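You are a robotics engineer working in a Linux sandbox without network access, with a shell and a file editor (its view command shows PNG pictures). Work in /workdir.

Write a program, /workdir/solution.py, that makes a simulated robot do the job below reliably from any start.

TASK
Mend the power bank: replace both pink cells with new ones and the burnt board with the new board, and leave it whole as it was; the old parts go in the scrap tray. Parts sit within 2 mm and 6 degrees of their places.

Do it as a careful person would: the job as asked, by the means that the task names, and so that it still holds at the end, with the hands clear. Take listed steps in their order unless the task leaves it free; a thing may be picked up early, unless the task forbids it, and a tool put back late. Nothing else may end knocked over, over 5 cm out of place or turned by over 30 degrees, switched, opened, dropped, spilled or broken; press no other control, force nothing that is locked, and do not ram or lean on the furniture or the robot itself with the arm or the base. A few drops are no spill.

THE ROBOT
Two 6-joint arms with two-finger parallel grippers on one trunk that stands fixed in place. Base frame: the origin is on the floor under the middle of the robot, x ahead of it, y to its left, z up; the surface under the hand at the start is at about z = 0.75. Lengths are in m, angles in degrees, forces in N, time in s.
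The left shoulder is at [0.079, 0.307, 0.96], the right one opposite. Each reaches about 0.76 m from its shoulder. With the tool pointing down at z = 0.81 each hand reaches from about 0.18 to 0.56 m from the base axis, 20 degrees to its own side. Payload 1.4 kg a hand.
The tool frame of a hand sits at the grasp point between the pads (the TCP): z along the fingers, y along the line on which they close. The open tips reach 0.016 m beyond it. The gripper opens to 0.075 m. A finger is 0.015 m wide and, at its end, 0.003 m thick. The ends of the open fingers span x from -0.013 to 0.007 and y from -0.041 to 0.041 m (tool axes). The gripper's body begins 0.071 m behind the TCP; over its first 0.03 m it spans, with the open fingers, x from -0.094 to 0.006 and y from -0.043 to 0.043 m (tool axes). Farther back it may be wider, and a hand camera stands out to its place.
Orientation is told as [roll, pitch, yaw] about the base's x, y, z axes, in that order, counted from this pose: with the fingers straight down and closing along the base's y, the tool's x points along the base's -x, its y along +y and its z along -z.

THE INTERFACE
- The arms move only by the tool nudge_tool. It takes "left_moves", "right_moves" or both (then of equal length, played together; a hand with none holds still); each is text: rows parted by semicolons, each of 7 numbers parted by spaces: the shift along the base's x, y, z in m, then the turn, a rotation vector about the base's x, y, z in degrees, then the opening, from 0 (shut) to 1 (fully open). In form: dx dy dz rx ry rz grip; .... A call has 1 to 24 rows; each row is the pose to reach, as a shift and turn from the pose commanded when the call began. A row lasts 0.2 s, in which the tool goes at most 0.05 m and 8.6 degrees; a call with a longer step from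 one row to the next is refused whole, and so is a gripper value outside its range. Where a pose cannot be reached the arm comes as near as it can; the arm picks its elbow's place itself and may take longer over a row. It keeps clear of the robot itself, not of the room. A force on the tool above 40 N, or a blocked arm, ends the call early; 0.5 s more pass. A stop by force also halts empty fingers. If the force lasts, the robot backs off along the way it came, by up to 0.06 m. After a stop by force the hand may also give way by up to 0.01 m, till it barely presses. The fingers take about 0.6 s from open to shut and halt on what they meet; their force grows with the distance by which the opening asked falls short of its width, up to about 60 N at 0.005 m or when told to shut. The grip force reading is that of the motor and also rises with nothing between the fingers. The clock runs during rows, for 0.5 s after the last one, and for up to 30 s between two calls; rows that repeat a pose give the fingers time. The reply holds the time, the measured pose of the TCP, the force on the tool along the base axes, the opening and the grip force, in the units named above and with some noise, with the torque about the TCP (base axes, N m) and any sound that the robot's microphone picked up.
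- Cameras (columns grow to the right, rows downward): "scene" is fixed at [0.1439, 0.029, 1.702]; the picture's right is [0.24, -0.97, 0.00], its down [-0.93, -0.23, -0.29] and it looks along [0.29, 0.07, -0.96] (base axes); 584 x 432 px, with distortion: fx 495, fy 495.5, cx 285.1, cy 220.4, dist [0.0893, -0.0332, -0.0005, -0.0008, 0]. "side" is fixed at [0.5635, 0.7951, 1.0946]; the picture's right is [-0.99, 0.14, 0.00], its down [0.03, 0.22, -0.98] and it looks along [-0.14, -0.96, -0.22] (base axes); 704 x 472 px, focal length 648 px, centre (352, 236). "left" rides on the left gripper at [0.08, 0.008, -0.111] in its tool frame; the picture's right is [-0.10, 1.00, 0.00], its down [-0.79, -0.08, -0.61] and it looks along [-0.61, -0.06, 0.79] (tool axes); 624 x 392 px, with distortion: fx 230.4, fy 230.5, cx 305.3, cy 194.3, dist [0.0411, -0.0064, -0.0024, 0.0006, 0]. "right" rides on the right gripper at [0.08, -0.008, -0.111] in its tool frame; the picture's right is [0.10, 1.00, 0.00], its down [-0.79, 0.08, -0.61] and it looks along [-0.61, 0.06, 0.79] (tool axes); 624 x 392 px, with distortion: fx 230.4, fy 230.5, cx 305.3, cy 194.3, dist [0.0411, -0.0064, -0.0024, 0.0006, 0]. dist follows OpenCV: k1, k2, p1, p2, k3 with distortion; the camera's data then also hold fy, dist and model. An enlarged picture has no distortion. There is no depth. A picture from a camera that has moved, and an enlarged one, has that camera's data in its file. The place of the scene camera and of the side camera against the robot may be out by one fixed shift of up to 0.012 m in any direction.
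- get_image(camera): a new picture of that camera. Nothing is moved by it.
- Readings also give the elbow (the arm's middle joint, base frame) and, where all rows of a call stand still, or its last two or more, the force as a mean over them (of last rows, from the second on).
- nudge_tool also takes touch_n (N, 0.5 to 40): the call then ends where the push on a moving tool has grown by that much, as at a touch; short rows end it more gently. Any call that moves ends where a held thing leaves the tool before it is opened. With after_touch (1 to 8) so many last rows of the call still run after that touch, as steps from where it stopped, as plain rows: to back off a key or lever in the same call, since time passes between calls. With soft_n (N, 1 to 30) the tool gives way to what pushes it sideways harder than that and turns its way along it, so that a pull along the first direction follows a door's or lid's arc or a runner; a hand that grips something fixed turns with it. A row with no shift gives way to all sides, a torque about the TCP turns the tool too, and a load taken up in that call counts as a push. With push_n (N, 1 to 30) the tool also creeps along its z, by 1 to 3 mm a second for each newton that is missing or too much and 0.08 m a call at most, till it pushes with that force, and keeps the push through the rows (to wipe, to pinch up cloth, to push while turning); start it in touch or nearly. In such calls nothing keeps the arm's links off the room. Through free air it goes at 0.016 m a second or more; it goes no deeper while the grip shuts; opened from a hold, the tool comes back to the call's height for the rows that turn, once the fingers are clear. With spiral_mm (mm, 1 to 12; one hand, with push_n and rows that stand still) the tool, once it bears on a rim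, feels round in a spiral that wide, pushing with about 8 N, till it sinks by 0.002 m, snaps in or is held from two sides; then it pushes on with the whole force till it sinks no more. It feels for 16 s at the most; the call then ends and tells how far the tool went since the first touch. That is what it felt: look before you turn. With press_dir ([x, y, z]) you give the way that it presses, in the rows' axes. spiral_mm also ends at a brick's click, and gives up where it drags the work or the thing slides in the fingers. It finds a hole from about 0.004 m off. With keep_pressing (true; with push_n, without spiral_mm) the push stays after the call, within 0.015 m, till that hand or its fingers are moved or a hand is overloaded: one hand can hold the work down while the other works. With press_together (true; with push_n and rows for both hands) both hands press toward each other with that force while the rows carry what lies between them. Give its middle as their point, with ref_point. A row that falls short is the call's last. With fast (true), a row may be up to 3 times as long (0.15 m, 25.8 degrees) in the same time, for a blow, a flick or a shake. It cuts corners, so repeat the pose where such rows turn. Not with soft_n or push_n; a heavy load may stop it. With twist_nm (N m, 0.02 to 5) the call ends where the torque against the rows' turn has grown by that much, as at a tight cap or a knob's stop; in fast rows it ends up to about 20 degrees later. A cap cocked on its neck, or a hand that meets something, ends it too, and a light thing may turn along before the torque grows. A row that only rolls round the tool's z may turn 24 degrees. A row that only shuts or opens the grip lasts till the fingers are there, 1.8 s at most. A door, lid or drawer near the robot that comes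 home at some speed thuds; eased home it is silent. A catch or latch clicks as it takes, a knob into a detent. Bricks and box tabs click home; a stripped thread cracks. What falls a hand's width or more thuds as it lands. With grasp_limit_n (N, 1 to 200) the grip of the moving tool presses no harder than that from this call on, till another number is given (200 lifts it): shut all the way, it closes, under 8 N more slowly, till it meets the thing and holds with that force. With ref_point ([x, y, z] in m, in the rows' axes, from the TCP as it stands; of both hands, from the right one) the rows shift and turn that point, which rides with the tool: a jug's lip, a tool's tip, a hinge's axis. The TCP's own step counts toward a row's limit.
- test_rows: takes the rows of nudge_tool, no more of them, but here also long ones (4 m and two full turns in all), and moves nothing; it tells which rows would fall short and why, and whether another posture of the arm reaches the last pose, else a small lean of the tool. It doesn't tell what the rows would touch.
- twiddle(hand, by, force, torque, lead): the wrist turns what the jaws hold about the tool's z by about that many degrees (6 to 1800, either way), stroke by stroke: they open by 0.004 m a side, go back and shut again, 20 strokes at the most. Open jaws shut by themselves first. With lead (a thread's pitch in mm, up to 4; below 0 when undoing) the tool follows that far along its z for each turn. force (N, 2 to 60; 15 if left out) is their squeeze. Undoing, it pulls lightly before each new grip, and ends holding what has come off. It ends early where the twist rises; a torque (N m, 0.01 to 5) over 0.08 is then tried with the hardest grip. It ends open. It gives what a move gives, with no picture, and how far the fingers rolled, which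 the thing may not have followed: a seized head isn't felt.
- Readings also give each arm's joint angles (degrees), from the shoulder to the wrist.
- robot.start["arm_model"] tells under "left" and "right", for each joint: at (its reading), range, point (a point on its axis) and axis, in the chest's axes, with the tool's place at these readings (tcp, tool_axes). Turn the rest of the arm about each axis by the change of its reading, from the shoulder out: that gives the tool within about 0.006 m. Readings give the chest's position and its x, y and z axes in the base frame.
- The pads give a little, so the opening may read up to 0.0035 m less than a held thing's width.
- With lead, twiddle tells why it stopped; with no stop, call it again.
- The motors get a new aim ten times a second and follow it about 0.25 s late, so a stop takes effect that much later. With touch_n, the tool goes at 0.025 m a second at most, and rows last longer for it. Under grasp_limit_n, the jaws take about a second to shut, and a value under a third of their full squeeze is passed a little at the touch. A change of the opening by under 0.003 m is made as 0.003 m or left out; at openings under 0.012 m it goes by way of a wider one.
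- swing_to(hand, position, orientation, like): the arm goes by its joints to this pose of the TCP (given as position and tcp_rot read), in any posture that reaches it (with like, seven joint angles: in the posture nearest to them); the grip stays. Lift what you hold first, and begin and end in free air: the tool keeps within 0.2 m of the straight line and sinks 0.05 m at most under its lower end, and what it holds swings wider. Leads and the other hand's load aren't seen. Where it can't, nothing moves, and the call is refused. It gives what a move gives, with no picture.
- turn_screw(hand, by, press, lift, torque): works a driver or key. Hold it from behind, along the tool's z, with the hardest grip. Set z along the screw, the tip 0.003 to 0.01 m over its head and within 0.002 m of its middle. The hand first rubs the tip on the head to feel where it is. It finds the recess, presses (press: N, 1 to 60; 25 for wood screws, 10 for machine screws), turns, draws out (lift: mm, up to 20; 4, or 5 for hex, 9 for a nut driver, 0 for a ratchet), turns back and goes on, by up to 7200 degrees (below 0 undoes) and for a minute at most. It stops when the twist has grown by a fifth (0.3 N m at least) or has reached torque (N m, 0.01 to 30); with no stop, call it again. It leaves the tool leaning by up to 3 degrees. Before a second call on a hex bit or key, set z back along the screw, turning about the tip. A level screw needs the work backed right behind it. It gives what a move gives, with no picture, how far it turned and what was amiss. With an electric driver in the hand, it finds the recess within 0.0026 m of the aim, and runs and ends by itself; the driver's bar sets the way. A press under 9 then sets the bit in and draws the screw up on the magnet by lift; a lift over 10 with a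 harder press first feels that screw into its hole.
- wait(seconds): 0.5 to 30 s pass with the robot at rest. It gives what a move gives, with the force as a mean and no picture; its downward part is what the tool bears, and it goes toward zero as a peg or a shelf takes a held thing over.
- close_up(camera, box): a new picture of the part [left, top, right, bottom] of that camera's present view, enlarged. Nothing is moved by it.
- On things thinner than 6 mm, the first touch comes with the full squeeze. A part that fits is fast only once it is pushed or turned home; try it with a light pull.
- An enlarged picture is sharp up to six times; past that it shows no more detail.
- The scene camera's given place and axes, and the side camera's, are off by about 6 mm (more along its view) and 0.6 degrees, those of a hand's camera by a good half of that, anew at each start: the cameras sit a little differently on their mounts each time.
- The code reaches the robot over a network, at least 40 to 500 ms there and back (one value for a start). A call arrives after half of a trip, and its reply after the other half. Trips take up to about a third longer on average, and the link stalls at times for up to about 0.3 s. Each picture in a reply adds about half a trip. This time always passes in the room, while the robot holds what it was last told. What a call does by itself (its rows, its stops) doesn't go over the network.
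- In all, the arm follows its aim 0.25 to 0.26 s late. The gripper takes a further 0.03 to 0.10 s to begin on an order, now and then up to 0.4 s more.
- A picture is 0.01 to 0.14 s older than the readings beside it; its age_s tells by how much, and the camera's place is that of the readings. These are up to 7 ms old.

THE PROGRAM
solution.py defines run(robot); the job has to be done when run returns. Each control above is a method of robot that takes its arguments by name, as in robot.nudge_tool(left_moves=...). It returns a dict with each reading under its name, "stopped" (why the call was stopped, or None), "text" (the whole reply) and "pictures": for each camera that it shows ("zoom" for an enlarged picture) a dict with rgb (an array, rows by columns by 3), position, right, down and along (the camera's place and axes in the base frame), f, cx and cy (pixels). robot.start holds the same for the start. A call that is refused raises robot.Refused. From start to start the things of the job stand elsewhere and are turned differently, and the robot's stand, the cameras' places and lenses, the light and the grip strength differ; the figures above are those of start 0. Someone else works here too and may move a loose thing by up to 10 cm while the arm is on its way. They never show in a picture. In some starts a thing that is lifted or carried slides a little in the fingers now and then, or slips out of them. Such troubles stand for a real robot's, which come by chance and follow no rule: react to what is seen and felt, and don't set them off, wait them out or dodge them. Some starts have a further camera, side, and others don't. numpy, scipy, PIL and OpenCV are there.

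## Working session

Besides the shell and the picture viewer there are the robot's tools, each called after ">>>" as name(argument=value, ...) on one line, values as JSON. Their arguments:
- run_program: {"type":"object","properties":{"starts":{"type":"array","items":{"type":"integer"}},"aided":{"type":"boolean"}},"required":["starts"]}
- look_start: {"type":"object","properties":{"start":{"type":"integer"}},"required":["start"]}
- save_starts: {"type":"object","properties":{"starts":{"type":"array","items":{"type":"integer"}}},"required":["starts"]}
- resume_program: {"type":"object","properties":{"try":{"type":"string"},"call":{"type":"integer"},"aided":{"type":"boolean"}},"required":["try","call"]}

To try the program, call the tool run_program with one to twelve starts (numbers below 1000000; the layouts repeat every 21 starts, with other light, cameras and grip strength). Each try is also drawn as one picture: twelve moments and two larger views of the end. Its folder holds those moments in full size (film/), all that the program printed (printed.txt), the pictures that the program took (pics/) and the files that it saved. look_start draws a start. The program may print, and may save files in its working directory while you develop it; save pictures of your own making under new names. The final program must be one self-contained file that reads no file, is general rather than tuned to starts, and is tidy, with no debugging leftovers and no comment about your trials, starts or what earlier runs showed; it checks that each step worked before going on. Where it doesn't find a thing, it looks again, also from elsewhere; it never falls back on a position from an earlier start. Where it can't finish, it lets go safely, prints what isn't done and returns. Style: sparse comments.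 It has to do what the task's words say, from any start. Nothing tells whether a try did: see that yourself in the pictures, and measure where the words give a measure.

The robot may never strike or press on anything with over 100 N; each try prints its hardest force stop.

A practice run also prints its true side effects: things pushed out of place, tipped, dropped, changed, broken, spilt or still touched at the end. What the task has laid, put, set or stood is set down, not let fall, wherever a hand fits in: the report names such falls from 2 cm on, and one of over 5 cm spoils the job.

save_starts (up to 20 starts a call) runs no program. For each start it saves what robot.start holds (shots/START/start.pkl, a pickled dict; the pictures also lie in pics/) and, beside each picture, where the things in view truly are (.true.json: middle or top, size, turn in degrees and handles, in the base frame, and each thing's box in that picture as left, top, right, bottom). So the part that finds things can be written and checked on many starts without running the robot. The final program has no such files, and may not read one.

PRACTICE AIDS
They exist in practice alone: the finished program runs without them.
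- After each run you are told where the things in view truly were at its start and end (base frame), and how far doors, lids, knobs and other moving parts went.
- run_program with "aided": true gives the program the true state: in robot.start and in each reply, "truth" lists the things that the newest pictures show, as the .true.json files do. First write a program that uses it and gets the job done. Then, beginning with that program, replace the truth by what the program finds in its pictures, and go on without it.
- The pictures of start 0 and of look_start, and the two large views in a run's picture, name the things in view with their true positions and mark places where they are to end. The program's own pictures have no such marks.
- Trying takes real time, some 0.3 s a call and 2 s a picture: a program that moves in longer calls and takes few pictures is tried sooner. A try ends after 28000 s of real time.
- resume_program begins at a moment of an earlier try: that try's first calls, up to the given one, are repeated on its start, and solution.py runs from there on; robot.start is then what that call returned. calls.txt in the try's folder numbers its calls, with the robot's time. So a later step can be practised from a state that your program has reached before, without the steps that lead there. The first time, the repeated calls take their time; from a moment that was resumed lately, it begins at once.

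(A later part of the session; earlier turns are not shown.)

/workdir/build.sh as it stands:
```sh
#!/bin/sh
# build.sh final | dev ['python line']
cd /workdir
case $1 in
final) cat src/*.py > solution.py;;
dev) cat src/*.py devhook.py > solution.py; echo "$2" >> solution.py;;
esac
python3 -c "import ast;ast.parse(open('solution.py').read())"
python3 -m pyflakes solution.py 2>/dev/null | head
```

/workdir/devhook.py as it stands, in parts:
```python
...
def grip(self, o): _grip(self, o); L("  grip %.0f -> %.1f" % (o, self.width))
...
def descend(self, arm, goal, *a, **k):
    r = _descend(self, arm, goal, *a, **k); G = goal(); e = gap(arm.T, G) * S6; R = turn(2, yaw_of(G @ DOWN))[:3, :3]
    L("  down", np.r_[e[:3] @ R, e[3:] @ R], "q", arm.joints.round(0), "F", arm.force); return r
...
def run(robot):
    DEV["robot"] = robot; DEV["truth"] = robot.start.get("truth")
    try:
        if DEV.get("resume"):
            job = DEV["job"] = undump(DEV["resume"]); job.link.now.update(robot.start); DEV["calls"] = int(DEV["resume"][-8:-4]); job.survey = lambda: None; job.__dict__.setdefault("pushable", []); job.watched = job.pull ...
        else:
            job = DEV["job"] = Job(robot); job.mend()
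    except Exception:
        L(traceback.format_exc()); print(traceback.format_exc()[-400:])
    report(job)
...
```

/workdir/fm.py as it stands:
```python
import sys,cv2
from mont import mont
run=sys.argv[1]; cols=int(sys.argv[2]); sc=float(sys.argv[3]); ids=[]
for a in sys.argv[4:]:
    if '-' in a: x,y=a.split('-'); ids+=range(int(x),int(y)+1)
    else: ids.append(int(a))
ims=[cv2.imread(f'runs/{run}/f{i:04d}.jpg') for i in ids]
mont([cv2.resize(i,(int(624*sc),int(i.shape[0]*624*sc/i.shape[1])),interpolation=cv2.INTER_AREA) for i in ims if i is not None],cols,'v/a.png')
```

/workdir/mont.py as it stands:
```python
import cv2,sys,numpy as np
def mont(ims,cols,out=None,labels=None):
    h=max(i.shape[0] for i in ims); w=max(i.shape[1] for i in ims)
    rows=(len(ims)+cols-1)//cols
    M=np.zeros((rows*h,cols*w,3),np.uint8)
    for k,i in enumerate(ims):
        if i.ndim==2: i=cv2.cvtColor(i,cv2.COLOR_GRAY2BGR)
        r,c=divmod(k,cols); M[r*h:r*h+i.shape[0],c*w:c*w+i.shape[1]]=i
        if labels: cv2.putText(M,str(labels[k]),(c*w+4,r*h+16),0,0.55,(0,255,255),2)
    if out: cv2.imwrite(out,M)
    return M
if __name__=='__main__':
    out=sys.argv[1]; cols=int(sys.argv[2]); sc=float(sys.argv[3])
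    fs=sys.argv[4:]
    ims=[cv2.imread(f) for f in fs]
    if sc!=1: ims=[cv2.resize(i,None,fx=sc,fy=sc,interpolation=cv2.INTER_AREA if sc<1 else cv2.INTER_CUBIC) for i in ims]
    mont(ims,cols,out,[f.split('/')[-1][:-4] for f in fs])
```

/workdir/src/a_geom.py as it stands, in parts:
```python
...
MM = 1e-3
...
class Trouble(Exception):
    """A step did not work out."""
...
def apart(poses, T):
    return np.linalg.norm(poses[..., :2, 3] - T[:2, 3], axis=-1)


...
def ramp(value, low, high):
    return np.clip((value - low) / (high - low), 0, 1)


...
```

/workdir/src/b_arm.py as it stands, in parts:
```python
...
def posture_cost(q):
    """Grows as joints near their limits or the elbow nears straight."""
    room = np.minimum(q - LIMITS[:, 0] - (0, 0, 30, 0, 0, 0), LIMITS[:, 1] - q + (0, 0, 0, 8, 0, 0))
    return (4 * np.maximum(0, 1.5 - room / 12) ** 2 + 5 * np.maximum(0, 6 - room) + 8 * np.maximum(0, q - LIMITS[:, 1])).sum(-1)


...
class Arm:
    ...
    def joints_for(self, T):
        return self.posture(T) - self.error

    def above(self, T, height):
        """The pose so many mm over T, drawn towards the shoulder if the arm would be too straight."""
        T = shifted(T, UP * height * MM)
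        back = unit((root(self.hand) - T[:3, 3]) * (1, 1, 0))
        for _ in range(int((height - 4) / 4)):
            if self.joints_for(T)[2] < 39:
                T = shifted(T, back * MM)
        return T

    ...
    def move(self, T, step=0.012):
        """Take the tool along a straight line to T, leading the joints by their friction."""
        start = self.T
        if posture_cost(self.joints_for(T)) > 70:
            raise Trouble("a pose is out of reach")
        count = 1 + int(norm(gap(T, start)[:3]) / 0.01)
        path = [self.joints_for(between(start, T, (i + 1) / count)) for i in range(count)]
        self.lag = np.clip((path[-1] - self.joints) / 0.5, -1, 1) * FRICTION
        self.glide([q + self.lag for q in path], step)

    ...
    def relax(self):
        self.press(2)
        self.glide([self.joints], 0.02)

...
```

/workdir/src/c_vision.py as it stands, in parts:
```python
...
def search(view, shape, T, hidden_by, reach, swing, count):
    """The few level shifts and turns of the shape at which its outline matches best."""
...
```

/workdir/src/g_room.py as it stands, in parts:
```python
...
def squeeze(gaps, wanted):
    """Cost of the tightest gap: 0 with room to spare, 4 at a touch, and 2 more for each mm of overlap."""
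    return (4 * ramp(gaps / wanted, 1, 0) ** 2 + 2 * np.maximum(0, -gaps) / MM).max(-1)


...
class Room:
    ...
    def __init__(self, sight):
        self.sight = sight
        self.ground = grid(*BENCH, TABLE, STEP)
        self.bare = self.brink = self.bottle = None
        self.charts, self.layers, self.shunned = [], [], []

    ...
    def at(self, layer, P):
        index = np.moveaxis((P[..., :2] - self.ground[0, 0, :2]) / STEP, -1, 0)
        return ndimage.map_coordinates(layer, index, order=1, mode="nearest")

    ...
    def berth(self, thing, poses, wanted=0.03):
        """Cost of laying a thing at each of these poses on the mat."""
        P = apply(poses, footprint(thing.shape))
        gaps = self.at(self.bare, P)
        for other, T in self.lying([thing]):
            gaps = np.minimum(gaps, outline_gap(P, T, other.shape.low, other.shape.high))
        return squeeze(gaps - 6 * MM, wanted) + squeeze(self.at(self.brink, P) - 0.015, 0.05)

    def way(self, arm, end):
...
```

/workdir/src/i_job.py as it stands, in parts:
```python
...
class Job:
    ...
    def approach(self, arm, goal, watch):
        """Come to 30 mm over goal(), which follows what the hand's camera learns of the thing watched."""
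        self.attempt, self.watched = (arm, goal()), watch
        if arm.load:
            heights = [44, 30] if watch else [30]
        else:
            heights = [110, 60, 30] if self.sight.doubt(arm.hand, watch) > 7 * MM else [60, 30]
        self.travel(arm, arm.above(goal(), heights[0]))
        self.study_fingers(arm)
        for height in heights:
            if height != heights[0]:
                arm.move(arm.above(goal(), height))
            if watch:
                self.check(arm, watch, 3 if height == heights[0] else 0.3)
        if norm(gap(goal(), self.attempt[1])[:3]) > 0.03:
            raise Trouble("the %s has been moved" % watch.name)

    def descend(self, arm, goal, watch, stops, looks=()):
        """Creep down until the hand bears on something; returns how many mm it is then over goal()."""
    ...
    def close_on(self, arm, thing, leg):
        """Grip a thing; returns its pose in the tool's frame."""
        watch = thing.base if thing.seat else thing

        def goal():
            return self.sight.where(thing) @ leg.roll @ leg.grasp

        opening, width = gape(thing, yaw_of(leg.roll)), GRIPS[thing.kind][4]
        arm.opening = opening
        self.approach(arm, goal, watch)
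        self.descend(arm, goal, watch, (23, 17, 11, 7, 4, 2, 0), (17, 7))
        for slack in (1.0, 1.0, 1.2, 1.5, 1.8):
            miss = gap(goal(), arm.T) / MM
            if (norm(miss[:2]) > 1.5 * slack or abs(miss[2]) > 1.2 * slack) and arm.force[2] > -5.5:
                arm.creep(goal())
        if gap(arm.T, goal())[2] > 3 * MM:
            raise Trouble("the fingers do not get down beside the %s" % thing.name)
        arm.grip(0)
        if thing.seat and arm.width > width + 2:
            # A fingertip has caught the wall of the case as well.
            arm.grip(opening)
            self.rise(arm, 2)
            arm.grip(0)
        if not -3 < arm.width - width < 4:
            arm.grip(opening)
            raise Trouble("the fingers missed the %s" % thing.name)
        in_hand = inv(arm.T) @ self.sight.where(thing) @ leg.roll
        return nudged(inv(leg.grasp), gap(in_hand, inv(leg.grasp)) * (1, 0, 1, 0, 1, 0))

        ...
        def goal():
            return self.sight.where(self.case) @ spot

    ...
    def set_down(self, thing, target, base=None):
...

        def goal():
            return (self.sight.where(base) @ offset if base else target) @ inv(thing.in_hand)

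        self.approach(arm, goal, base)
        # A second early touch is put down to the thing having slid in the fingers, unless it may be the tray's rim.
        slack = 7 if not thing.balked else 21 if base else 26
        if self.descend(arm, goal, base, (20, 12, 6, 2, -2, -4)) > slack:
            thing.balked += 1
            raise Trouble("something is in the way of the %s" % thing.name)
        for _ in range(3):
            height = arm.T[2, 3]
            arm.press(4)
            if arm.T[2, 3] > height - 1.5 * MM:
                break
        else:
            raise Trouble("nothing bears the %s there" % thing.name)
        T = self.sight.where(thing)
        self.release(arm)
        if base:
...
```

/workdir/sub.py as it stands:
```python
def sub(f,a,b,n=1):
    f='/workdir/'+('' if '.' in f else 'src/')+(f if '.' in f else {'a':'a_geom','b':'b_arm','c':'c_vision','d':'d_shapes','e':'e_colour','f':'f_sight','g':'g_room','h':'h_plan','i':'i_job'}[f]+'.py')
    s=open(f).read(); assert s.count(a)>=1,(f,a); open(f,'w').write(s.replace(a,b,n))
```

```bash
cd /workdir; sed -n 118,141p runs/066_start170/log.txt | cut -c1-150; sed -n 207,225p runs/066_start170/log.txt | cut -c1-150; sed -n 40,60p runs/066_start168/log.txt | cut -c1-150; python3 fm.py 066_start170 3 0.7 81 82 83 95 108 112; cp v/a.png v/b.png;  python3 fm.py 066_start169 3 0.7 110 111 112
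```

```text
  way right cost 0.0 top 374
    f73 l held:pink cell 0.77 58 [ 0.1 1. 0.8 0.2 -0.1 -0.4]
SET_DOWN c189 pink cell [ 354. -175.] -89 scrap tray
  way left cost 0.0 top 85
    f74 l held:pink cell 0.75 56 [-0.7 0.4 0.3 0. 0. -0.5]
    f75 l m:scrap tray 0.84 89 [-3.2 -3.3 1. -0.2 0.4 -0.5]
    f76 l held:pink cell 0.74 55 [-0.1 -1.9 0.1 1.3 -0. -0.5]
    f77 l m:scrap tray 0.85 122 [-0.6 -2.7 -0.1 0.5 0.2 -0.2]
  down [ 2.6 1.3 2.3 0.5 -0.6 -0.1] q [ 54. 53. 79. 15. 69. -28.] F [ 0.1 -1.4 -2. ]
  press 4 z 15.5 -> z 14.9 over 29
  grip 27 -> 26.7
PICK_UP c204 new cell [left cost 1.1 A tilt -30 roll 0/0 last [397.  -6.] -123]
  way left cost 0.0 top 82
    f78 l m:new cell 0.90 102 [ 1.6 2.6 -1.5 -1.4 -1.9 -0.1]
    f79 l m:new cell 0.88 99 [-0.3 -0.2 -1.3 -0.4 -0.5 -0. ]
    f80 l m:new cell 0.86 98 [-0.1 -0.4 -0.1 -0.1 -0.1 -0. ]
    f81 l m:new cell 0.82 96 [-0.7 -0.8 0. -0.2 0.1 -0.1]
  down [-0.3 -0.8 -0.1 -0. 0.1 -0.1] q [28. 42. 98. 9. 84. -6.] F [ 0.6 -0.6 -1.5]
  grip 0 -> 16.8
    f82 l held:new cell 0.88 62 [-0.1 0.2 0.1 -0.1 -0.1 0. ]
PUT_IN c220 new cell left cell
  way left cost 0.0 top 68
  >> c221 nudge_tool stopped in row 16 (left hand): the held thing left the tool; the commanded pose is now the measured one
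  !! c222 the new cell slipped from the fingers
PICK_UP c283 new cell [left cost 3.9 A tilt -45 roll 0/0 last [397.  -6.] -123]
  way left cost 0.0 top 92
    f122 l m:new cell 0.88 100 [ 0.3 -0.6 -0.8 0.3 -1.9 0.1]
    f123 l m:new cell 0.86 97 [-1.1 -0.8 -0.4 -0.3 -3. -0.8]
    f124 l m:new cell 0.85 96 [-1.2 -0.3 0.5 -0.3 -3.9 -1.2]
    f125 l m:new cell 0.81 92 [-0.5 -0.3 -0.2 0.5 2.1 0.4]
  down [-0.2 0.3 3.4 0. 0.1 0.2] q [ 32. 39. 99. 29. 60. -64.] F [ 0.4 -1.2 -2.3]
    fine [-0. -0.5 3.1] F -3.0
    fine [ 0.1 -0.5 3. ] F -3.7
    fine [ 0.3 -0.3 2.9] F -4.7
    fine [-0. -0.9 2.5] F -5.3
    fine [ 0.4 -0.7 2.7] F -6.4
  grip 0 -> 16.0
    f126 l held:new cell 0.79 58 [-0.8 -3.6 -0.9 -1.2 0.1 0.4]
PUT_IN c304 new cell left cell
  way left cost 0.0 top 89
    f127 l held:new cell 0.84 61 [-2. -3.1 -0.3 -1.1 0.7 0.7]
    f128 l m:power bank 0.79 360 [ 1.6 -0.4 0.9 0.1 0.1 1. ]
    f129 l held:new cell 0.72 49 [-2.5 -3.6 -0.4 -1.1 0.7 0.3]
    wait
    f29 l m:power bank 0.82 290 [ 1.5 -0.4 0.2 -0.2 0.4 0. ]
    f30 l m:power bank 0.80 279 [ 2.3 -1.8 -0.2 -0.1 0.2 -0. ]
  down [-1.7 -3.7 1. -0.1 -0.2 -0.1] q [ 40. 83. 17. 60. 50. -59.] F [-0.9 4.5 7.3]
    fine [-3. 2.5 1.3] F 9.0
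    fine [-4.5 3.7 -3.4] F 4.9
    fine [ -7.6 6.7 -18. ] F 7.6
    fine [ 0.9 0.9 10.1] F 8.6
    fine [ 6.5 -4.4 22.6] F 11.8
  !! c71 the fingers do not get down beside the lid
RECOVER c71
  way right cost 2.4 top 374
TRACE c76 lid lid
PICK_UP c76 power bank [right cost 18.7 A tilt 10 roll 0/0 mat [ 340. -180.] 15]
  way left cost 0.0 top 383
  way right cost 0.0 top 400
    wait
    f31 r see_fingers: 0.91 139 [ 1.9 0.5 -0.2 -0. -0.1 -0.1]
    f32 r m:power bank 0.94 203 [-2.9 2.6 1.2 -0.6 0.5 -0.1]
    f33 r m:power bank 0.93 191 [-1.3 2.1 0.3 -0.8 0.4 0.2]
    wait
```

View /workdir/v/b.png

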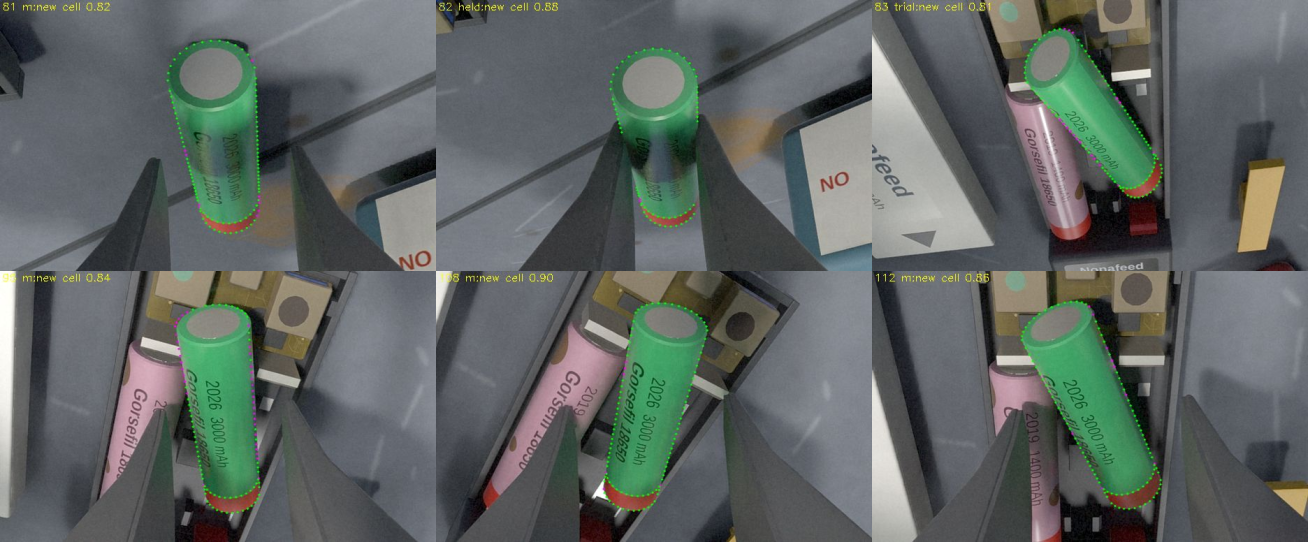

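View /workdir/v/a.png

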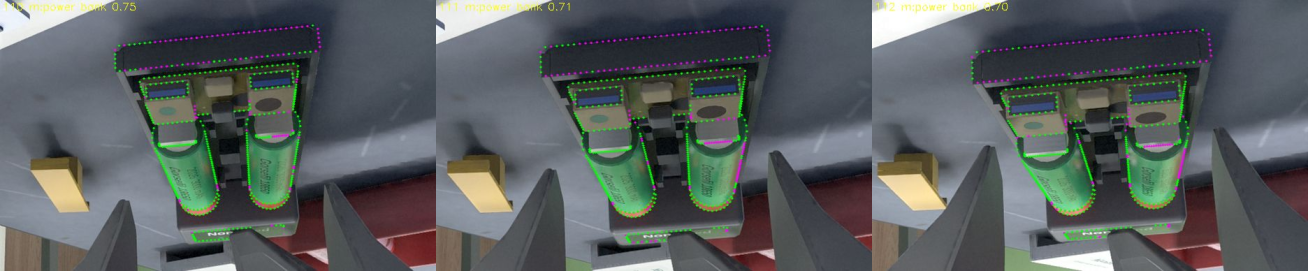

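```bash
cd /workdir; sed -n 20,42p runs/066_start168/log.txt | cut -c1-150; grep -h "  down" runs/06[0256]*/log.txt | python3 -c "
import sys,re,numpy as np
q=np.array([[float(v) for v in re.search(r'q \[(.*?)\]',l)[1].split()] for l in sys.stdin])
print(len(q),np.sort(q[:,2])[:40])"
```

```text
    f20 s trial:new board 0.46 91 [-5.1 -2.1 23.3 4.1 -6.6 4.9]
    wait
    wait
PULL_OUT c28 lid [left cost 10.8 A tilt -40 roll 0/0 mat [ 320. -200.] -60]
HOLD_CASE c28 right [53.  0.] -90 
  way right cost 0.3 top 367
    wait
    f21 r see_fingers: 0.52 47 [ 0.2 0.8 0. -0. 0. 0.2]
    f22 r m:power bank 0.91 299 [17.9 -8.7 2.4 0.8 -0.1 -1.1]
    f23 r m:power bank 0.86 282 [ 1.5 -1.8 -0.7 0.4 0.2 -0.2]
    f24 r m:power bank 0.85 272 [ 0.3 -0.6 -0.7 0.1 -0.1 -0.1]
  down [ 1.1 0.7 0.2 0.3 -0.1 0.1] q [ 1. 40. 101. 31. 65. 21.] F [ 0.7 1.5 -3.7]
  press 18  -> [-0.5 -2.7 -3.3 -0.6 -0. -0.2] over 58
  way left cost 0.0 top 382
    wait
    f25 l see_fingers: 0.45 81 [-0.3 0. 0.4 0. -0.1 -0.1]
    f26 l m:power bank 0.91 152 [ -2. -12.8 12.6 -3.3 1.1 -0.3]
    f27 l m:power bank 0.89 230 [-1.9 -0.3 -0.1 -0. 1.7 -0.3]
    wait
    f28 l m:power bank 0.85 285 [ 1. 0.3 0. -0.2 0.8 -0. ]
    wait
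    f29 l m:power bank 0.82 290 [ 1.5 -0.4 0.2 -0.2 0.4 0. ]
    f30 l m:power bank 0.80 279 [ 2.3 -1.8 -0.2 -0.1 0.2 -0. ]
1234 [14. 17. 34. 37. 38. 39. 39. 40. 42. 42. 42. 43. 43. 43. 43. 44. 44. 44.
 45. 45. 45. 45. 46. 46. 46. 46. 46. 46. 46. 46. 46. 47. 47. 47. 47. 47.
 47. 47. 47. 48.]
```

```bash
cd /workdir; cat > t.py <<'E'
from sub import sub
sub('g','self.charts, self.layers, self.shunned = [], [], []','self.charts, self.layers, self.shunned, self.blocked = [], [], [], []')
sub('g','''        return squeeze(gaps - 6 * MM, wanted) + squeeze(self.at(self.brink, P) - 0.015, 0.05)
''','''        suspect = sum(12 * ramp(apart(poses, T), 0.09, 0.05) for T in self.blocked)
        return squeeze(gaps - 6 * MM, wanted) + squeeze(self.at(self.brink, P) - 0.015, 0.05) + suspect
''')
sub('i','''            thing.balked += 1
''','''            thing.balked += 1
            if not base:
                self.room.blocked.append(target)
''')
sub('b','''        start = self.T
        if posture_cost(self.joints_for(T)) > 70:
            raise Trouble("a pose is out of reach")
''','''        self.must_reach(T)
        start = self.T
''')
sub('b','''    def above(self, T, height):''','''    def must_reach(self, T):
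        if posture_cost(self.joints_for(T)) > 70:
            raise Trouble("a pose is out of the %s arm's reach" % self.hand)

    def above(self, T, height):''')
sub('i','''            raise Trouble("the %s has been moved" % watch.name)
''','''            raise Trouble("the %s has been moved" % watch.name)
        arm.must_reach(goal())
''')
sub('i','''        self.descend(arm, goal, watch, (23, 17, 11, 7, 4, 2, 0), (17, 7))
''','''        if self.descend(arm, goal, watch, (23, 17, 11, 7, 4, 2, 0), (17, 7)) > 3 and thing.kind == "cell" and not thing.seat:
            # A fingertip rests on a neighbour of the cell: it may find room closer in.
            arm.relax()
            arm.grip(width + 5)
''')
E
python3 t.py; ls runs/066_start170/s*.pkl | tr '\n' ' '; sed -i 's/job.__dict__.setdefault("pushable", \[\]);/job.room.__dict__.setdefault("blocked", []);/' devhook.py;  ./build.sh dev 'DEV["keep"]=1; DEV["resume"]="/workdir/runs/066_start170/s0223.pkl"; DEV["until"]=lambda j: j.new["left cell"].seat'
```

```text
runs/066_start170/s0035.pkl runs/066_start170/s0079.pkl runs/066_start170/s0092.pkl runs/066_start170/s0136.pkl runs/066_start170/s0149.pkl runs/066_start170/s0189.pkl runs/066_start170/s0204.pkl runs/066_start170/s0220.pkl runs/066_start170/s0223.pkl runs/066_start170/s0246.pkl runs/066_start170/s0262.pkl runs/066_start170/s0283.pkl runs/066_start170/s0304.pkl runs/066_start170/s0333.pkl runs/066_start170/s0370.pkl runs/066_start170/s0385.pkl runs/066_start170/s0403.pkl runs/066_start170/s0431.pkl runs/066_start170/s0465.pkl runs/066_start170/s0481.pkl runs/066_start170/s0530.pkl runs/066_start170/s0560.pkl runs/066_start170/s0580.pkl runs/066_start170/s0604.pkl runs/066_start170/s0620.pkl runs/066_start170/s0644.pkl 
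```

>>> resume_program(try="066_start170", call=223, aided=true)

```text
start 170: the program ran to its end; ended at 381 s after 48 calls; force stops 0; side effects: none; picture: runs/067_start170/film.png
truly, at the start (base frame, m): power bank case middle [0.376, -0.005, 0.763], turned -123.0 degrees; new board middle [0.374, 0.157, 0.766], turned -112.0 degrees; new green cell middle [0.463, 0.18, 0.759], turned -121.0 degrees; new green cell middle [0.494, 0.058, 0.759], turned -37.0 degrees; white power bank lid middle [0.384, 0.006, 0.768], turned -123.0 degrees; burnt board middle [0.404, 0.037, 0.763], turned -123.0 degrees; scrap tray top [0.355, -0.165, 0.754], turned -90.0 degrees; red scrap tray middle [0.355, -0.165, 0.765], turned -90.0 degrees; white spares tray middle [0.377, 0.198, 0.756], turned -112.0 degrees; warmer switch middle [0.537, 0.114, 0.783], slid to -0.0 (shut 0.0, open 0.016); large water bottle middle [0.588, -0.321, 0.907], turned -50.0 degrees; blue bottle cap middle [0.588, -0.321, 1.061], turned -50.0 degrees; screen warmer middle [0.62, 0.18, 0.785], turned -90.0 degrees; blue opening pick middle [0.539, 0.335, 0.75], turned -81.0 degrees; blue opening pick middle [0.579, 0.336, 0.75], turned -100.0 degrees; clear beaker middle [0.545, 0.455, 0.853], turned -90.0 degrees
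truly, at the end (base frame, m): power bank case middle [0.384, 0.006, 0.763], turned -121.0 degrees; new board middle [0.374, 0.157, 0.766], turned -112.0 degrees; new green cell middle [0.463, 0.18, 0.759], turned -121.0 degrees; new green cell middle [0.398, -0.003, 0.763], turned -121.0 degrees; yellow cell clip middle [0.424, -0.062, 0.757], turned -31.0 degrees; white power bank lid middle [0.322, 0.062, 0.759], turned -121.0 degrees; pink cell middle [0.351, -0.179, 0.763], turned -90.0 degrees; pink cell middle [0.37, 0.014, 0.763], turned -121.0 degrees; burnt board middle [0.41, 0.049, 0.763], turned -121.0 degrees; scrap tray top [0.356, -0.167, 0.754], turned -90.0 degrees; blue bottle cap middle [0.588, -0.321, 1.061], turned -50.0 degrees; large water bottle middle [0.588, -0.321, 0.907], turned -50.0 degrees; clear beaker middle [0.545, 0.455, 0.853], turned -90.0 degrees; white spares tray middle [0.377, 0.198, 0.756], turned -112.0 degrees; red scrap tray middle [0.356, -0.167, 0.765], turned -90.0 degrees; antistatic brush middle [0.468, 0.549, 0.804], turned -86.0 degrees
truly, parts that move: warmer switch slides from 0 (shut) to 16 (open) mm: -0 at the start, -0 to -0 on the way, -0 at the end
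Not done: the pink cell is not known to be in the scrap tray; the burnt board is not known to be in the scrap tray; the new cell is not in its place; the new board is not in its place; the cell clip is not in its place; the lid is not in its place.
troubles 0 calls 271 pics 15 real 192 cpu 10
```

```bash
cd /workdir; ./lg 067_start170 1 24; cat src/c_vision.py
```

```text
FIND c223 new cell
PICK_UP c225 new cell [left cost 0.3 A tilt -10 roll 0/0 last [397.  -6.] -123]
  way left cost 0.0 top 105
  down [ 0.4 -0.7 2.8 0.1 -0.1 -0.1] q [ 45. 54. 70. 58. 90. -54.] F [ 0.3 -0. -2. ]
    fine [-1.1 -0.1 2.5] F -2.7
    fine [-0.8 0. 2.3] F -3.3
    fine [-0.5 -0.1 2.2] F -5.6
  grip 0 -> 16.5
PUT_IN c244 new cell left cell
  way left cost 0.0 top 90
  down [0.6 0.4 4.5 0.3 0.1 0.1] q [ 43. 48. 80. 48. 79. -76.] F [ 1. -0.6 -4.4]
  press 6 [0.6 0.5 4.5 0.3 0.1 0.1] -> [ 1.5 -0.3 3.9 0.1 0.1 0. ] over 22
  >> c260 nudge_tool  heard: snap
  press 12 [ 1.5 -0.3 3.9 0.1 0.1 0. ] -> [ 1.3 -1.5 -2.1 -0.1 0.1 -0.1] over 39
  grip 26 -> 26.5
   TRUE [0. 1. 0.] yaw 0 tilt 31
INSPECT_TRAY c267
  way left cost 0.0 top 366
  booked pink cell True [-10. 1. 15.] err [4.3 2. ]
AT lid  [320. 60. 750.] -121 err [-1.8 -1.5] 0
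AT cell clip  [424. -61. 750.] -30 err [-0.4 1.1] 1
AT pink cell  [ 355. -181. 765.] -90 err [ 3.5 -2.2] 0
AT pink cell right cell [371. 13. 763.] -121 err [ 0.5 -1.1] 0
AT burnt board board [410. 48. 759.] -121 err [ 0.2 -0.8] 0


# ---------------------------------------------------------------- fitting shapes to pictures

class View:
    """A picture and the pose of its camera (x right, y down, z along)."""

    def __init__(self, picture, camera=None):
        self.rgb = np.asarray(picture["rgb"]).astype(np.float32)
        self.camera = camera
        self.T = self.given = camera_pose(picture)
        self.f = np.array([picture["f"], picture.get("fy", picture["f"])], float)
        self.c = np.array([picture["cx"], picture["cy"]], float)
        self.dist = picture.get("dist")
        self.size = np.array(self.rgb.shape[1::-1])
        self.smooth = {}

    @property
    def eye(self):
        return self.T[:3, 3]

    def project(self, P):
        Q = (np.asarray(P, float) - self.eye) @ self.T[:3, :3]
        u = Q[..., :2] / np.maximum(Q[..., 2:], 1e-3)
        if self.dist is not None:
            k1, k2, p1, p2 = self.dist[:4]
            x, y = u[..., 0], u[..., 1]
            r = x * x + y * y
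            s = 1 + k1 * np.minimum(r, 3) + k2 * np.minimum(r, 3) ** 2
            u = np.stack([x * s + 2 * p1 * x * y + p2 * (r + 2 * x * x),
                          y * s + p1 * (r + 2 * y * y) + 2 * p2 * x * y], -1)
        return u * self.f + self.c

    def inside(self, u, margin=0):
        return np.all((u >= margin) & (u <= self.size - 1 - margin), axis=-1)

    def shows(self, P, margin=0):
        return self.inside(self.project(P), margin) & (unit(P - self.eye) @ self.T[:3, 2] > 0.4)

    def sample(self, u, blur=0.0):
        if blur not in self.smooth:
            self.smooth[blur] = cv2.GaussianBlur(self.rgb, (0, 0), blur) if blur else self.rgb
        grid = np.clip(u, -1, 4000).reshape(len(u), -1, 2).astype(np.float32)
        out = cv2.remap(self.smooth[blur], grid, None, cv2.INTER_LINEAR, borderMode=cv2.BORDER_REPLICATE)
        return out.reshape(u.shape[:-1] + (3,))


def camera_pose(picture):
    u, _, vt = np.linalg.svd(np.c_[picture["right"], picture["down"], picture["along"]])
    return pose(picture["position"], u @ vt)


WIDE, CLOSE = (3.5, 2.2, 1.4, 0.8, 0.6), (1.4, 0.9, 0.6)
LIGHT, DARK = (1 / 3,) * 3, (-1 / 3,) * 3


def edge(a, b, out, colour, step=2.0, weight=1.0):
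    """Rows of point, tangent, outward side, colour contrast and weight along a line given in mm."""
    a, b = np.array(a, float), np.array(b, float)
    length = norm(b - a)
    n = max(1, int(length / step))
    t = (np.arange(n)[:, None] + 0.5) / n
    t = 0.5 + (t - 0.5) * max(0.0, 1 - 1.0 / length)
    return np.c_[(a + t * (b - a)) * MM, np.tile(np.r_[unit(b - a), unit(out), colour, weight], (n, 1))]


class Facets:
    """The outline of a convex solid. A shaded one also shows creases, and no edge of a face seen edge-on."""

    def __init__(self, solid, colour, step=2.0, weight=1.0, shaded=False, skip=()):
        self.shaded, self.middle = shaded, solid.corners.mean(0)
        on = np.abs(solid.corners @ solid.planes[:, :3].T + solid.planes[:, 3]) < 0.01 * MM
        names = ["xXyYzZ"[2 * np.abs(n).argmax() + (n.sum() > 0)] if np.abs(n).max() > 0.99 else ""
                 for n in solid.planes[:, :3]]
        self.edges = []
        for pair in itertools.combinations(range(len(names)), 2):
            ends = solid.corners[on[:, pair].all(1)] / MM
            if len(ends) < 2 or any(set(word) <= {names[i] for i in pair} for word in skip):
                continue
            planes, along = solid.planes[list(pair)], unit(ends[-1] - ends[0])
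            depths = [np.linalg.norm(np.cross(solid.corners[on[:, i]] - ends[0] * MM, along), axis=1).max() for i in pair]
            line = ends[0], ends[-1], planes[:, :3].sum(0)
            self.edges.append((planes, np.array(depths), edge(*line, colour, step, weight),
                               edge(*line, LIGHT, step, -0.5 * weight)))

    def rows(self, eye, focal):
        scale = focal / np.square(eye - self.middle).sum()
        lines = []
        for planes, depths, outline, crease in self.edges:
            widths = (planes[:, :3] @ eye + planes[:, 3]) * depths * scale
            if self.shaded and any(1 < w < 4 for w in widths):
                continue
            if (widths[0] > 0) != (widths[1] > 0):
                lines.append(outline)
            elif self.shaded and widths.min() > 1:
                lines.append(crease)
        return lines


class Drum:
    """The outline of a cylinder along x; bands are (from, to, colour) in mm, rings (x, side, colour)."""

    def __init__(self, radius, bands, rings, centre=(0, 0)):
        self.radius, self.bands, self.rings, self.centre = radius, bands, rings, np.array([0.0, *centre])
        self.ends = {-1: bands[0][0], 1: bands[-1][1]}

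    def rows(self, eye, focal):
        e, r = eye / MM - self.centre, self.radius
        towards, half = math.atan2(e[2], e[1]), math.acos(min(1.0, r / math.hypot(e[1], e[2])))
        lines = []
        for a in (towards - half, towards + half):
            out = np.array([0, math.cos(a), math.sin(a)])
            for start, end, colour in self.bands:
                lines.append(edge(self.centre + r * out + (start, 0, 0), self.centre + r * out + (end, 0, 0),
                                  out, colour))
        for x, side, colour in self.rings:
            facing = x == self.ends[side] and side * (e[0] - x) > 0
            a = towards + (math.pi + np.linspace(-1, 1, 16) * (math.pi - half) * 0.9 if facing
                           else np.linspace(-1, 1, 14) * half * 0.85)
            out = np.c_[0 * a, np.cos(a), np.sin(a)]
            lines.append(np.c_[(self.centre + r * out + (x, 0, 0)) * MM, np.cross((1, 0, 0), out),
                               out * facing + (side, 0, 0), np.tile(np.r_[colour, 1.5], (len(a), 1))])
        return lines


class Marks:
    """Lines that stay where they are from any side; with facing, they count only when seen from that side."""

    def __init__(self, *lines, facing=None):
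        self.lines, self.facing = list(lines), facing

    def rows(self, eye, focal):
        if self.facing is not None and unit(eye - self.lines[0][0, :3]) @ self.facing < 0.25:
            return []
        return self.lines


def patch(points, colour, step=2.0, weight=1.0, facing=None):
    """The border of a flat convex mark, from its corners in mm."""
    P = np.array(points, float)
    lines = []
    for a, b in zip(P, np.roll(P, -1, 0)):
        out, along = a - P.mean(0), unit(b - a)
        lines.append(edge(a, b, out - (out @ along) * along, colour, step, weight))
    return Marks(*lines, facing=facing)


def oblong(x, y, z):
    return [(x[0], y[0], z), (x[1], y[0], z), (x[1], y[1], z), (x[0], y[1], z)]


class Placed:
    """A shape as a part of a larger one."""

    def __init__(self, shape, T):
        self.shape, self.T = shape, T

    def rows(self, eye, focal):
        rows = self.shape.rows(apply(inv(self.T), eye), focal).copy()
        rows[:, :9] = (rows[:, :9].reshape(-1, 3, 3) @ self.T[:3, :3].T).reshape(-1, 9)
        rows[:, :3] += self.T[:3, 3]
        return [rows]


class Shape:
    """Outlines to fit, solids that hide, and paint: (hue, x span, y span) in mm as seen from above."""

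    def __init__(self, parts, solids, paint=(), bulk=None):
        self.parts, self.solids, self.paint = parts, solids, list(paint)
        self.corners = np.vstack([solid.corners for solid in solids])
        self.low, self.high = self.corners.min(0), self.corners.max(0)
        self.bulk = [(solid.corners.min(0), solid.corners.max(0)) for solid in bulk] if bulk else [(self.low, self.high)]

    def rows(self, eye, focal):
        return np.vstack([np.zeros((0, 13))] + [r for part in self.parts for r in part.rows(eye, focal)])

    def outline(self, view, T, hidden_by=()):
        eye = apply(inv(T), view.eye)
        rows = self.rows(eye, view.f[0])
        keep = np.ones(len(rows), bool)
        for solid in self.solids:
            keep &= ~solid.hides(eye, rows[:, :3] + 0.3 * MM * rows[:, 6:9], 0.8 * MM)
        P = apply(T, rows[:, :3])
        for solid in hidden_by:
            keep &= ~solid.hides(view.eye, P)
        return rows[keep & view.inside(view.project(P), 4)]

    def at(self, T, grow=0.0):
        return [solid.at(T, grow) for solid in self.solids]

    def joined(self, others):
        """This shape with others, given as (shape, pose), fixed to it."""
        return Shape(self.parts + [Placed(*other) for other in others],
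                     self.solids + [solid for shape, T in others for solid in shape.at(T)],
                     self.paint + [(hue, np.add(x, T[0, 3] / MM), np.add(y, T[1, 3] / MM))
                                   for shape, T in others for hue, x, y in shape.paint])


def edge_normals(view, T, rows):
    P = apply(T, rows[:, :3])
    u = view.project(P)
    along = unit(view.project(P + 1e-4 * rows[:, 3:6] @ T[:3, :3].T) - u)
    n = np.c_[-along[:, 1], along[:, 0]]
    out = view.project(P + 1e-4 * rows[:, 6:9] @ T[:3, :3].T) - u
    return u, along, n * np.where((n * out).sum(1) < 0, -1, 1)[:, None]


def pixel_motion(view, T, rows):
    """How each point moves in the picture for a small shift and turn of the shape."""
    P = apply(T, rows[:, :3])
    u = view.project(P)
    D = np.stack([(view.project(P + 1e-5 * e) - u) / 1e-5 for e in np.eye(3)], -1)
    return np.concatenate([D, np.cross((P - T[:3, 3])[:, None], D)], -1)


def contrast(inner, outer, rows):
    """Relative step in the wanted colour from outside to inside; weight below 0 takes either sign."""
    shape = (len(rows),) + (1,) * (inner.ndim - 2)
    step = ((inner - outer) * rows[:, 9:12].reshape(shape + (3,))).sum(-1)
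    step = np.where(rows[:, 12].reshape(shape) < 0, np.abs(step), step)
    return step, step / ((inner + outer).mean(-1) / 2 + 25)


def search(view, shape, T, hidden_by, reach, swing, count):
    """The few level shifts and turns of the shape at which its outline matches best."""
    rows = shape.outline(view, T, hidden_by)
    if len(rows) < 8:
        return [T]
    rows = rows[np.linspace(0, len(rows) - 1, min(len(rows), 170)).astype(int)]
    centre = apply(T, rows[:, :3]).mean(0)
    u, _, n = edge_normals(view, T, rows)
    J = pixel_motion(view, T, rows)
    pivot = lever(T[:3, 3] - centre)
    scale = view.f[0] / norm(centre - view.eye)
    step = max(1.2 / scale, 0.45 * MM, reach / 10)
    arm = max(np.linalg.norm(apply(T, rows[:, :3]) - centre, axis=1).max(), 0.01)
    shifts = np.arange(-round(reach / step), round(reach / step) + 1) * step
    half = min(9, round(swing * DEG * arm / step / 1.3))
    turns = np.linspace(-swing, swing, 2 * half + 1) * DEG if half else np.zeros(1)
    grid = np.array([(x, y, 0, 0, 0, a) for x in shifts for y in shifts for a in turns]) @ pivot.T
    at = u[:, None] + (J @ grid.T).transpose(0, 2, 1)
    width = round(max(1.2, 0.7 * step * scale), 1)
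    _, c = contrast(view.sample(at - width * n[:, None], width * 0.7),
                    view.sample(at + width * n[:, None], width * 0.7), rows)
    score = (np.abs(rows[:, 12]) @ (c / (np.abs(c) + 0.25))).reshape(len(shifts), len(shifts), -1)
    peaks = np.flatnonzero(score == ndimage.maximum_filter(score, 3))
    return [nudged(T, grid[i]) for i in peaks[np.argsort(-score.ravel()[peaks])[:count]]]


def find_edges(view, T, rows, reach):
    """For each outline point: its normal, the pixel where the edge is, and how clear it is."""
    u, along, n = edge_normals(view, T, rows)
    s = np.arange(-reach - 2, reach + 2.1, 0.5)
    t = np.linspace(-2, 2, 5)
    at = u[:, None, None] + s[None, :, None, None] * n[:, None, None] + t[None, None, :, None] * along[:, None, None]
    profile = view.sample(at, 0.7).mean(2)
    step, c = contrast(profile[:, :-4], profile[:, 4:], rows)
    s = s[2:-2]
    peak = np.zeros_like(step, bool)
    peak[:, 1:-1] = (step[:, 1:-1] >= step[:, :-2]) & (step[:, 1:-1] > step[:, 2:]) & (step[:, 1:-1] > 0)
    merit = np.where(peak, np.sqrt(np.abs(c)) * np.exp(-0.5 * (s / reach) ** 2), 0)
    k = np.clip(merit.argmax(1), 1, len(s) - 2)
    i = np.arange(len(rows))
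    a, b, d = step[i, k - 1], step[i, k], step[i, k + 1]
    offset = s[k] + 0.5 * np.clip((a - d) / np.minimum(2 * (a - 2 * b + d), -1e-6), -0.5, 0.5)
    clear = np.where(merit[i, k] > 0, np.clip((c[i, k] - 0.025) / 0.12, 0, 1), 0)
    return n, u + offset[:, None] * n, clear


class Fit:
    def __init__(self, T, info=None, share=0.0, count=0, merit=-1.0):
        self.T, self.share, self.count, self.merit = T, share, count, merit
        self.info = np.zeros((6, 6)) if info is None else info


def spread(shift, height, tilt, yaw):
    """Information matrix of a pose known within these mm and degrees."""
    return np.diag(sigmas(shift, height, tilt, yaw) ** -2)


def refine(view, shape, T, anchor, prior, hidden_by, rounds):
    """Draw the outline onto the nearest edges, looking for them within so many mm in each round."""
    scale = view.f[0] * MM / norm(T[:3, 3] - view.eye)
    for i, reach in enumerate(rounds):
        if i < 2:
            rows = shape.outline(view, T, hidden_by)
        if len(rows) < 8:
            return Fit(T)
        width = max(2.5, round(reach * scale))
        n, found, clear = find_edges(view, T, rows, width)
        J = np.einsum("ni,nij->nj", n, pixel_motion(view, T, rows))
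        weight = np.abs(rows[:, 12])
        miss = (n * (found - view.project(apply(T, rows[:, :3])))).sum(1)
        step, pull = np.zeros(6), prior @ gap(anchor, T)
        for tolerance in width * np.array([0.9, 0.6, 0.45, 0.4]):
            w = clear * weight / (0.8 + 0.1 * width) ** 2 / (1 + ((miss - J @ step) / tolerance) ** 2) ** 2
            info = (J * w[:, None]).T @ J
            step = np.linalg.solve(info + prior, J.T @ (w * miss) + pull)
        T, miss = nudged(T, step), np.abs(miss - J @ step) / max(1.3, 0.4 * scale)
    good = (miss < 1) & (clear > 0.3)
    merit = (weight * clear / (1 + miss ** 4)).sum() / (weight.sum() + 10)
    return Fit(T, info, float(weight[good].sum() / weight.sum()), int(good.sum()), float(merit))


def fit(view, shape, T, prior, hidden_by=(), reach=3 * MM, swing=3.0, depth=0.0):
    """The pose near T at which a shape best matches the edges in the picture."""
    def best(start, reach, swing, rounds):
        starts = search(view, shape, start, hidden_by, reach, swing, 4)
        return max((refine(view, shape, S, T, prior, hidden_by, rounds) for S in starts), key=lambda f: f.merit)

    if reach <= 4 * MM:
        return best(T, reach, swing, CLOSE)
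    nearer = unit(view.eye - T[:3, 3]) * depth
    rough = max((best(shifted(T, k * nearer), reach, swing, WIDE) for k in ((0, 1, -1) if depth else (0,))),
                key=lambda f: f.merit)
    return max(rough, best(rough.T, 3 * MM, min(swing, 3.0), CLOSE), key=lambda f: f.merit)
```

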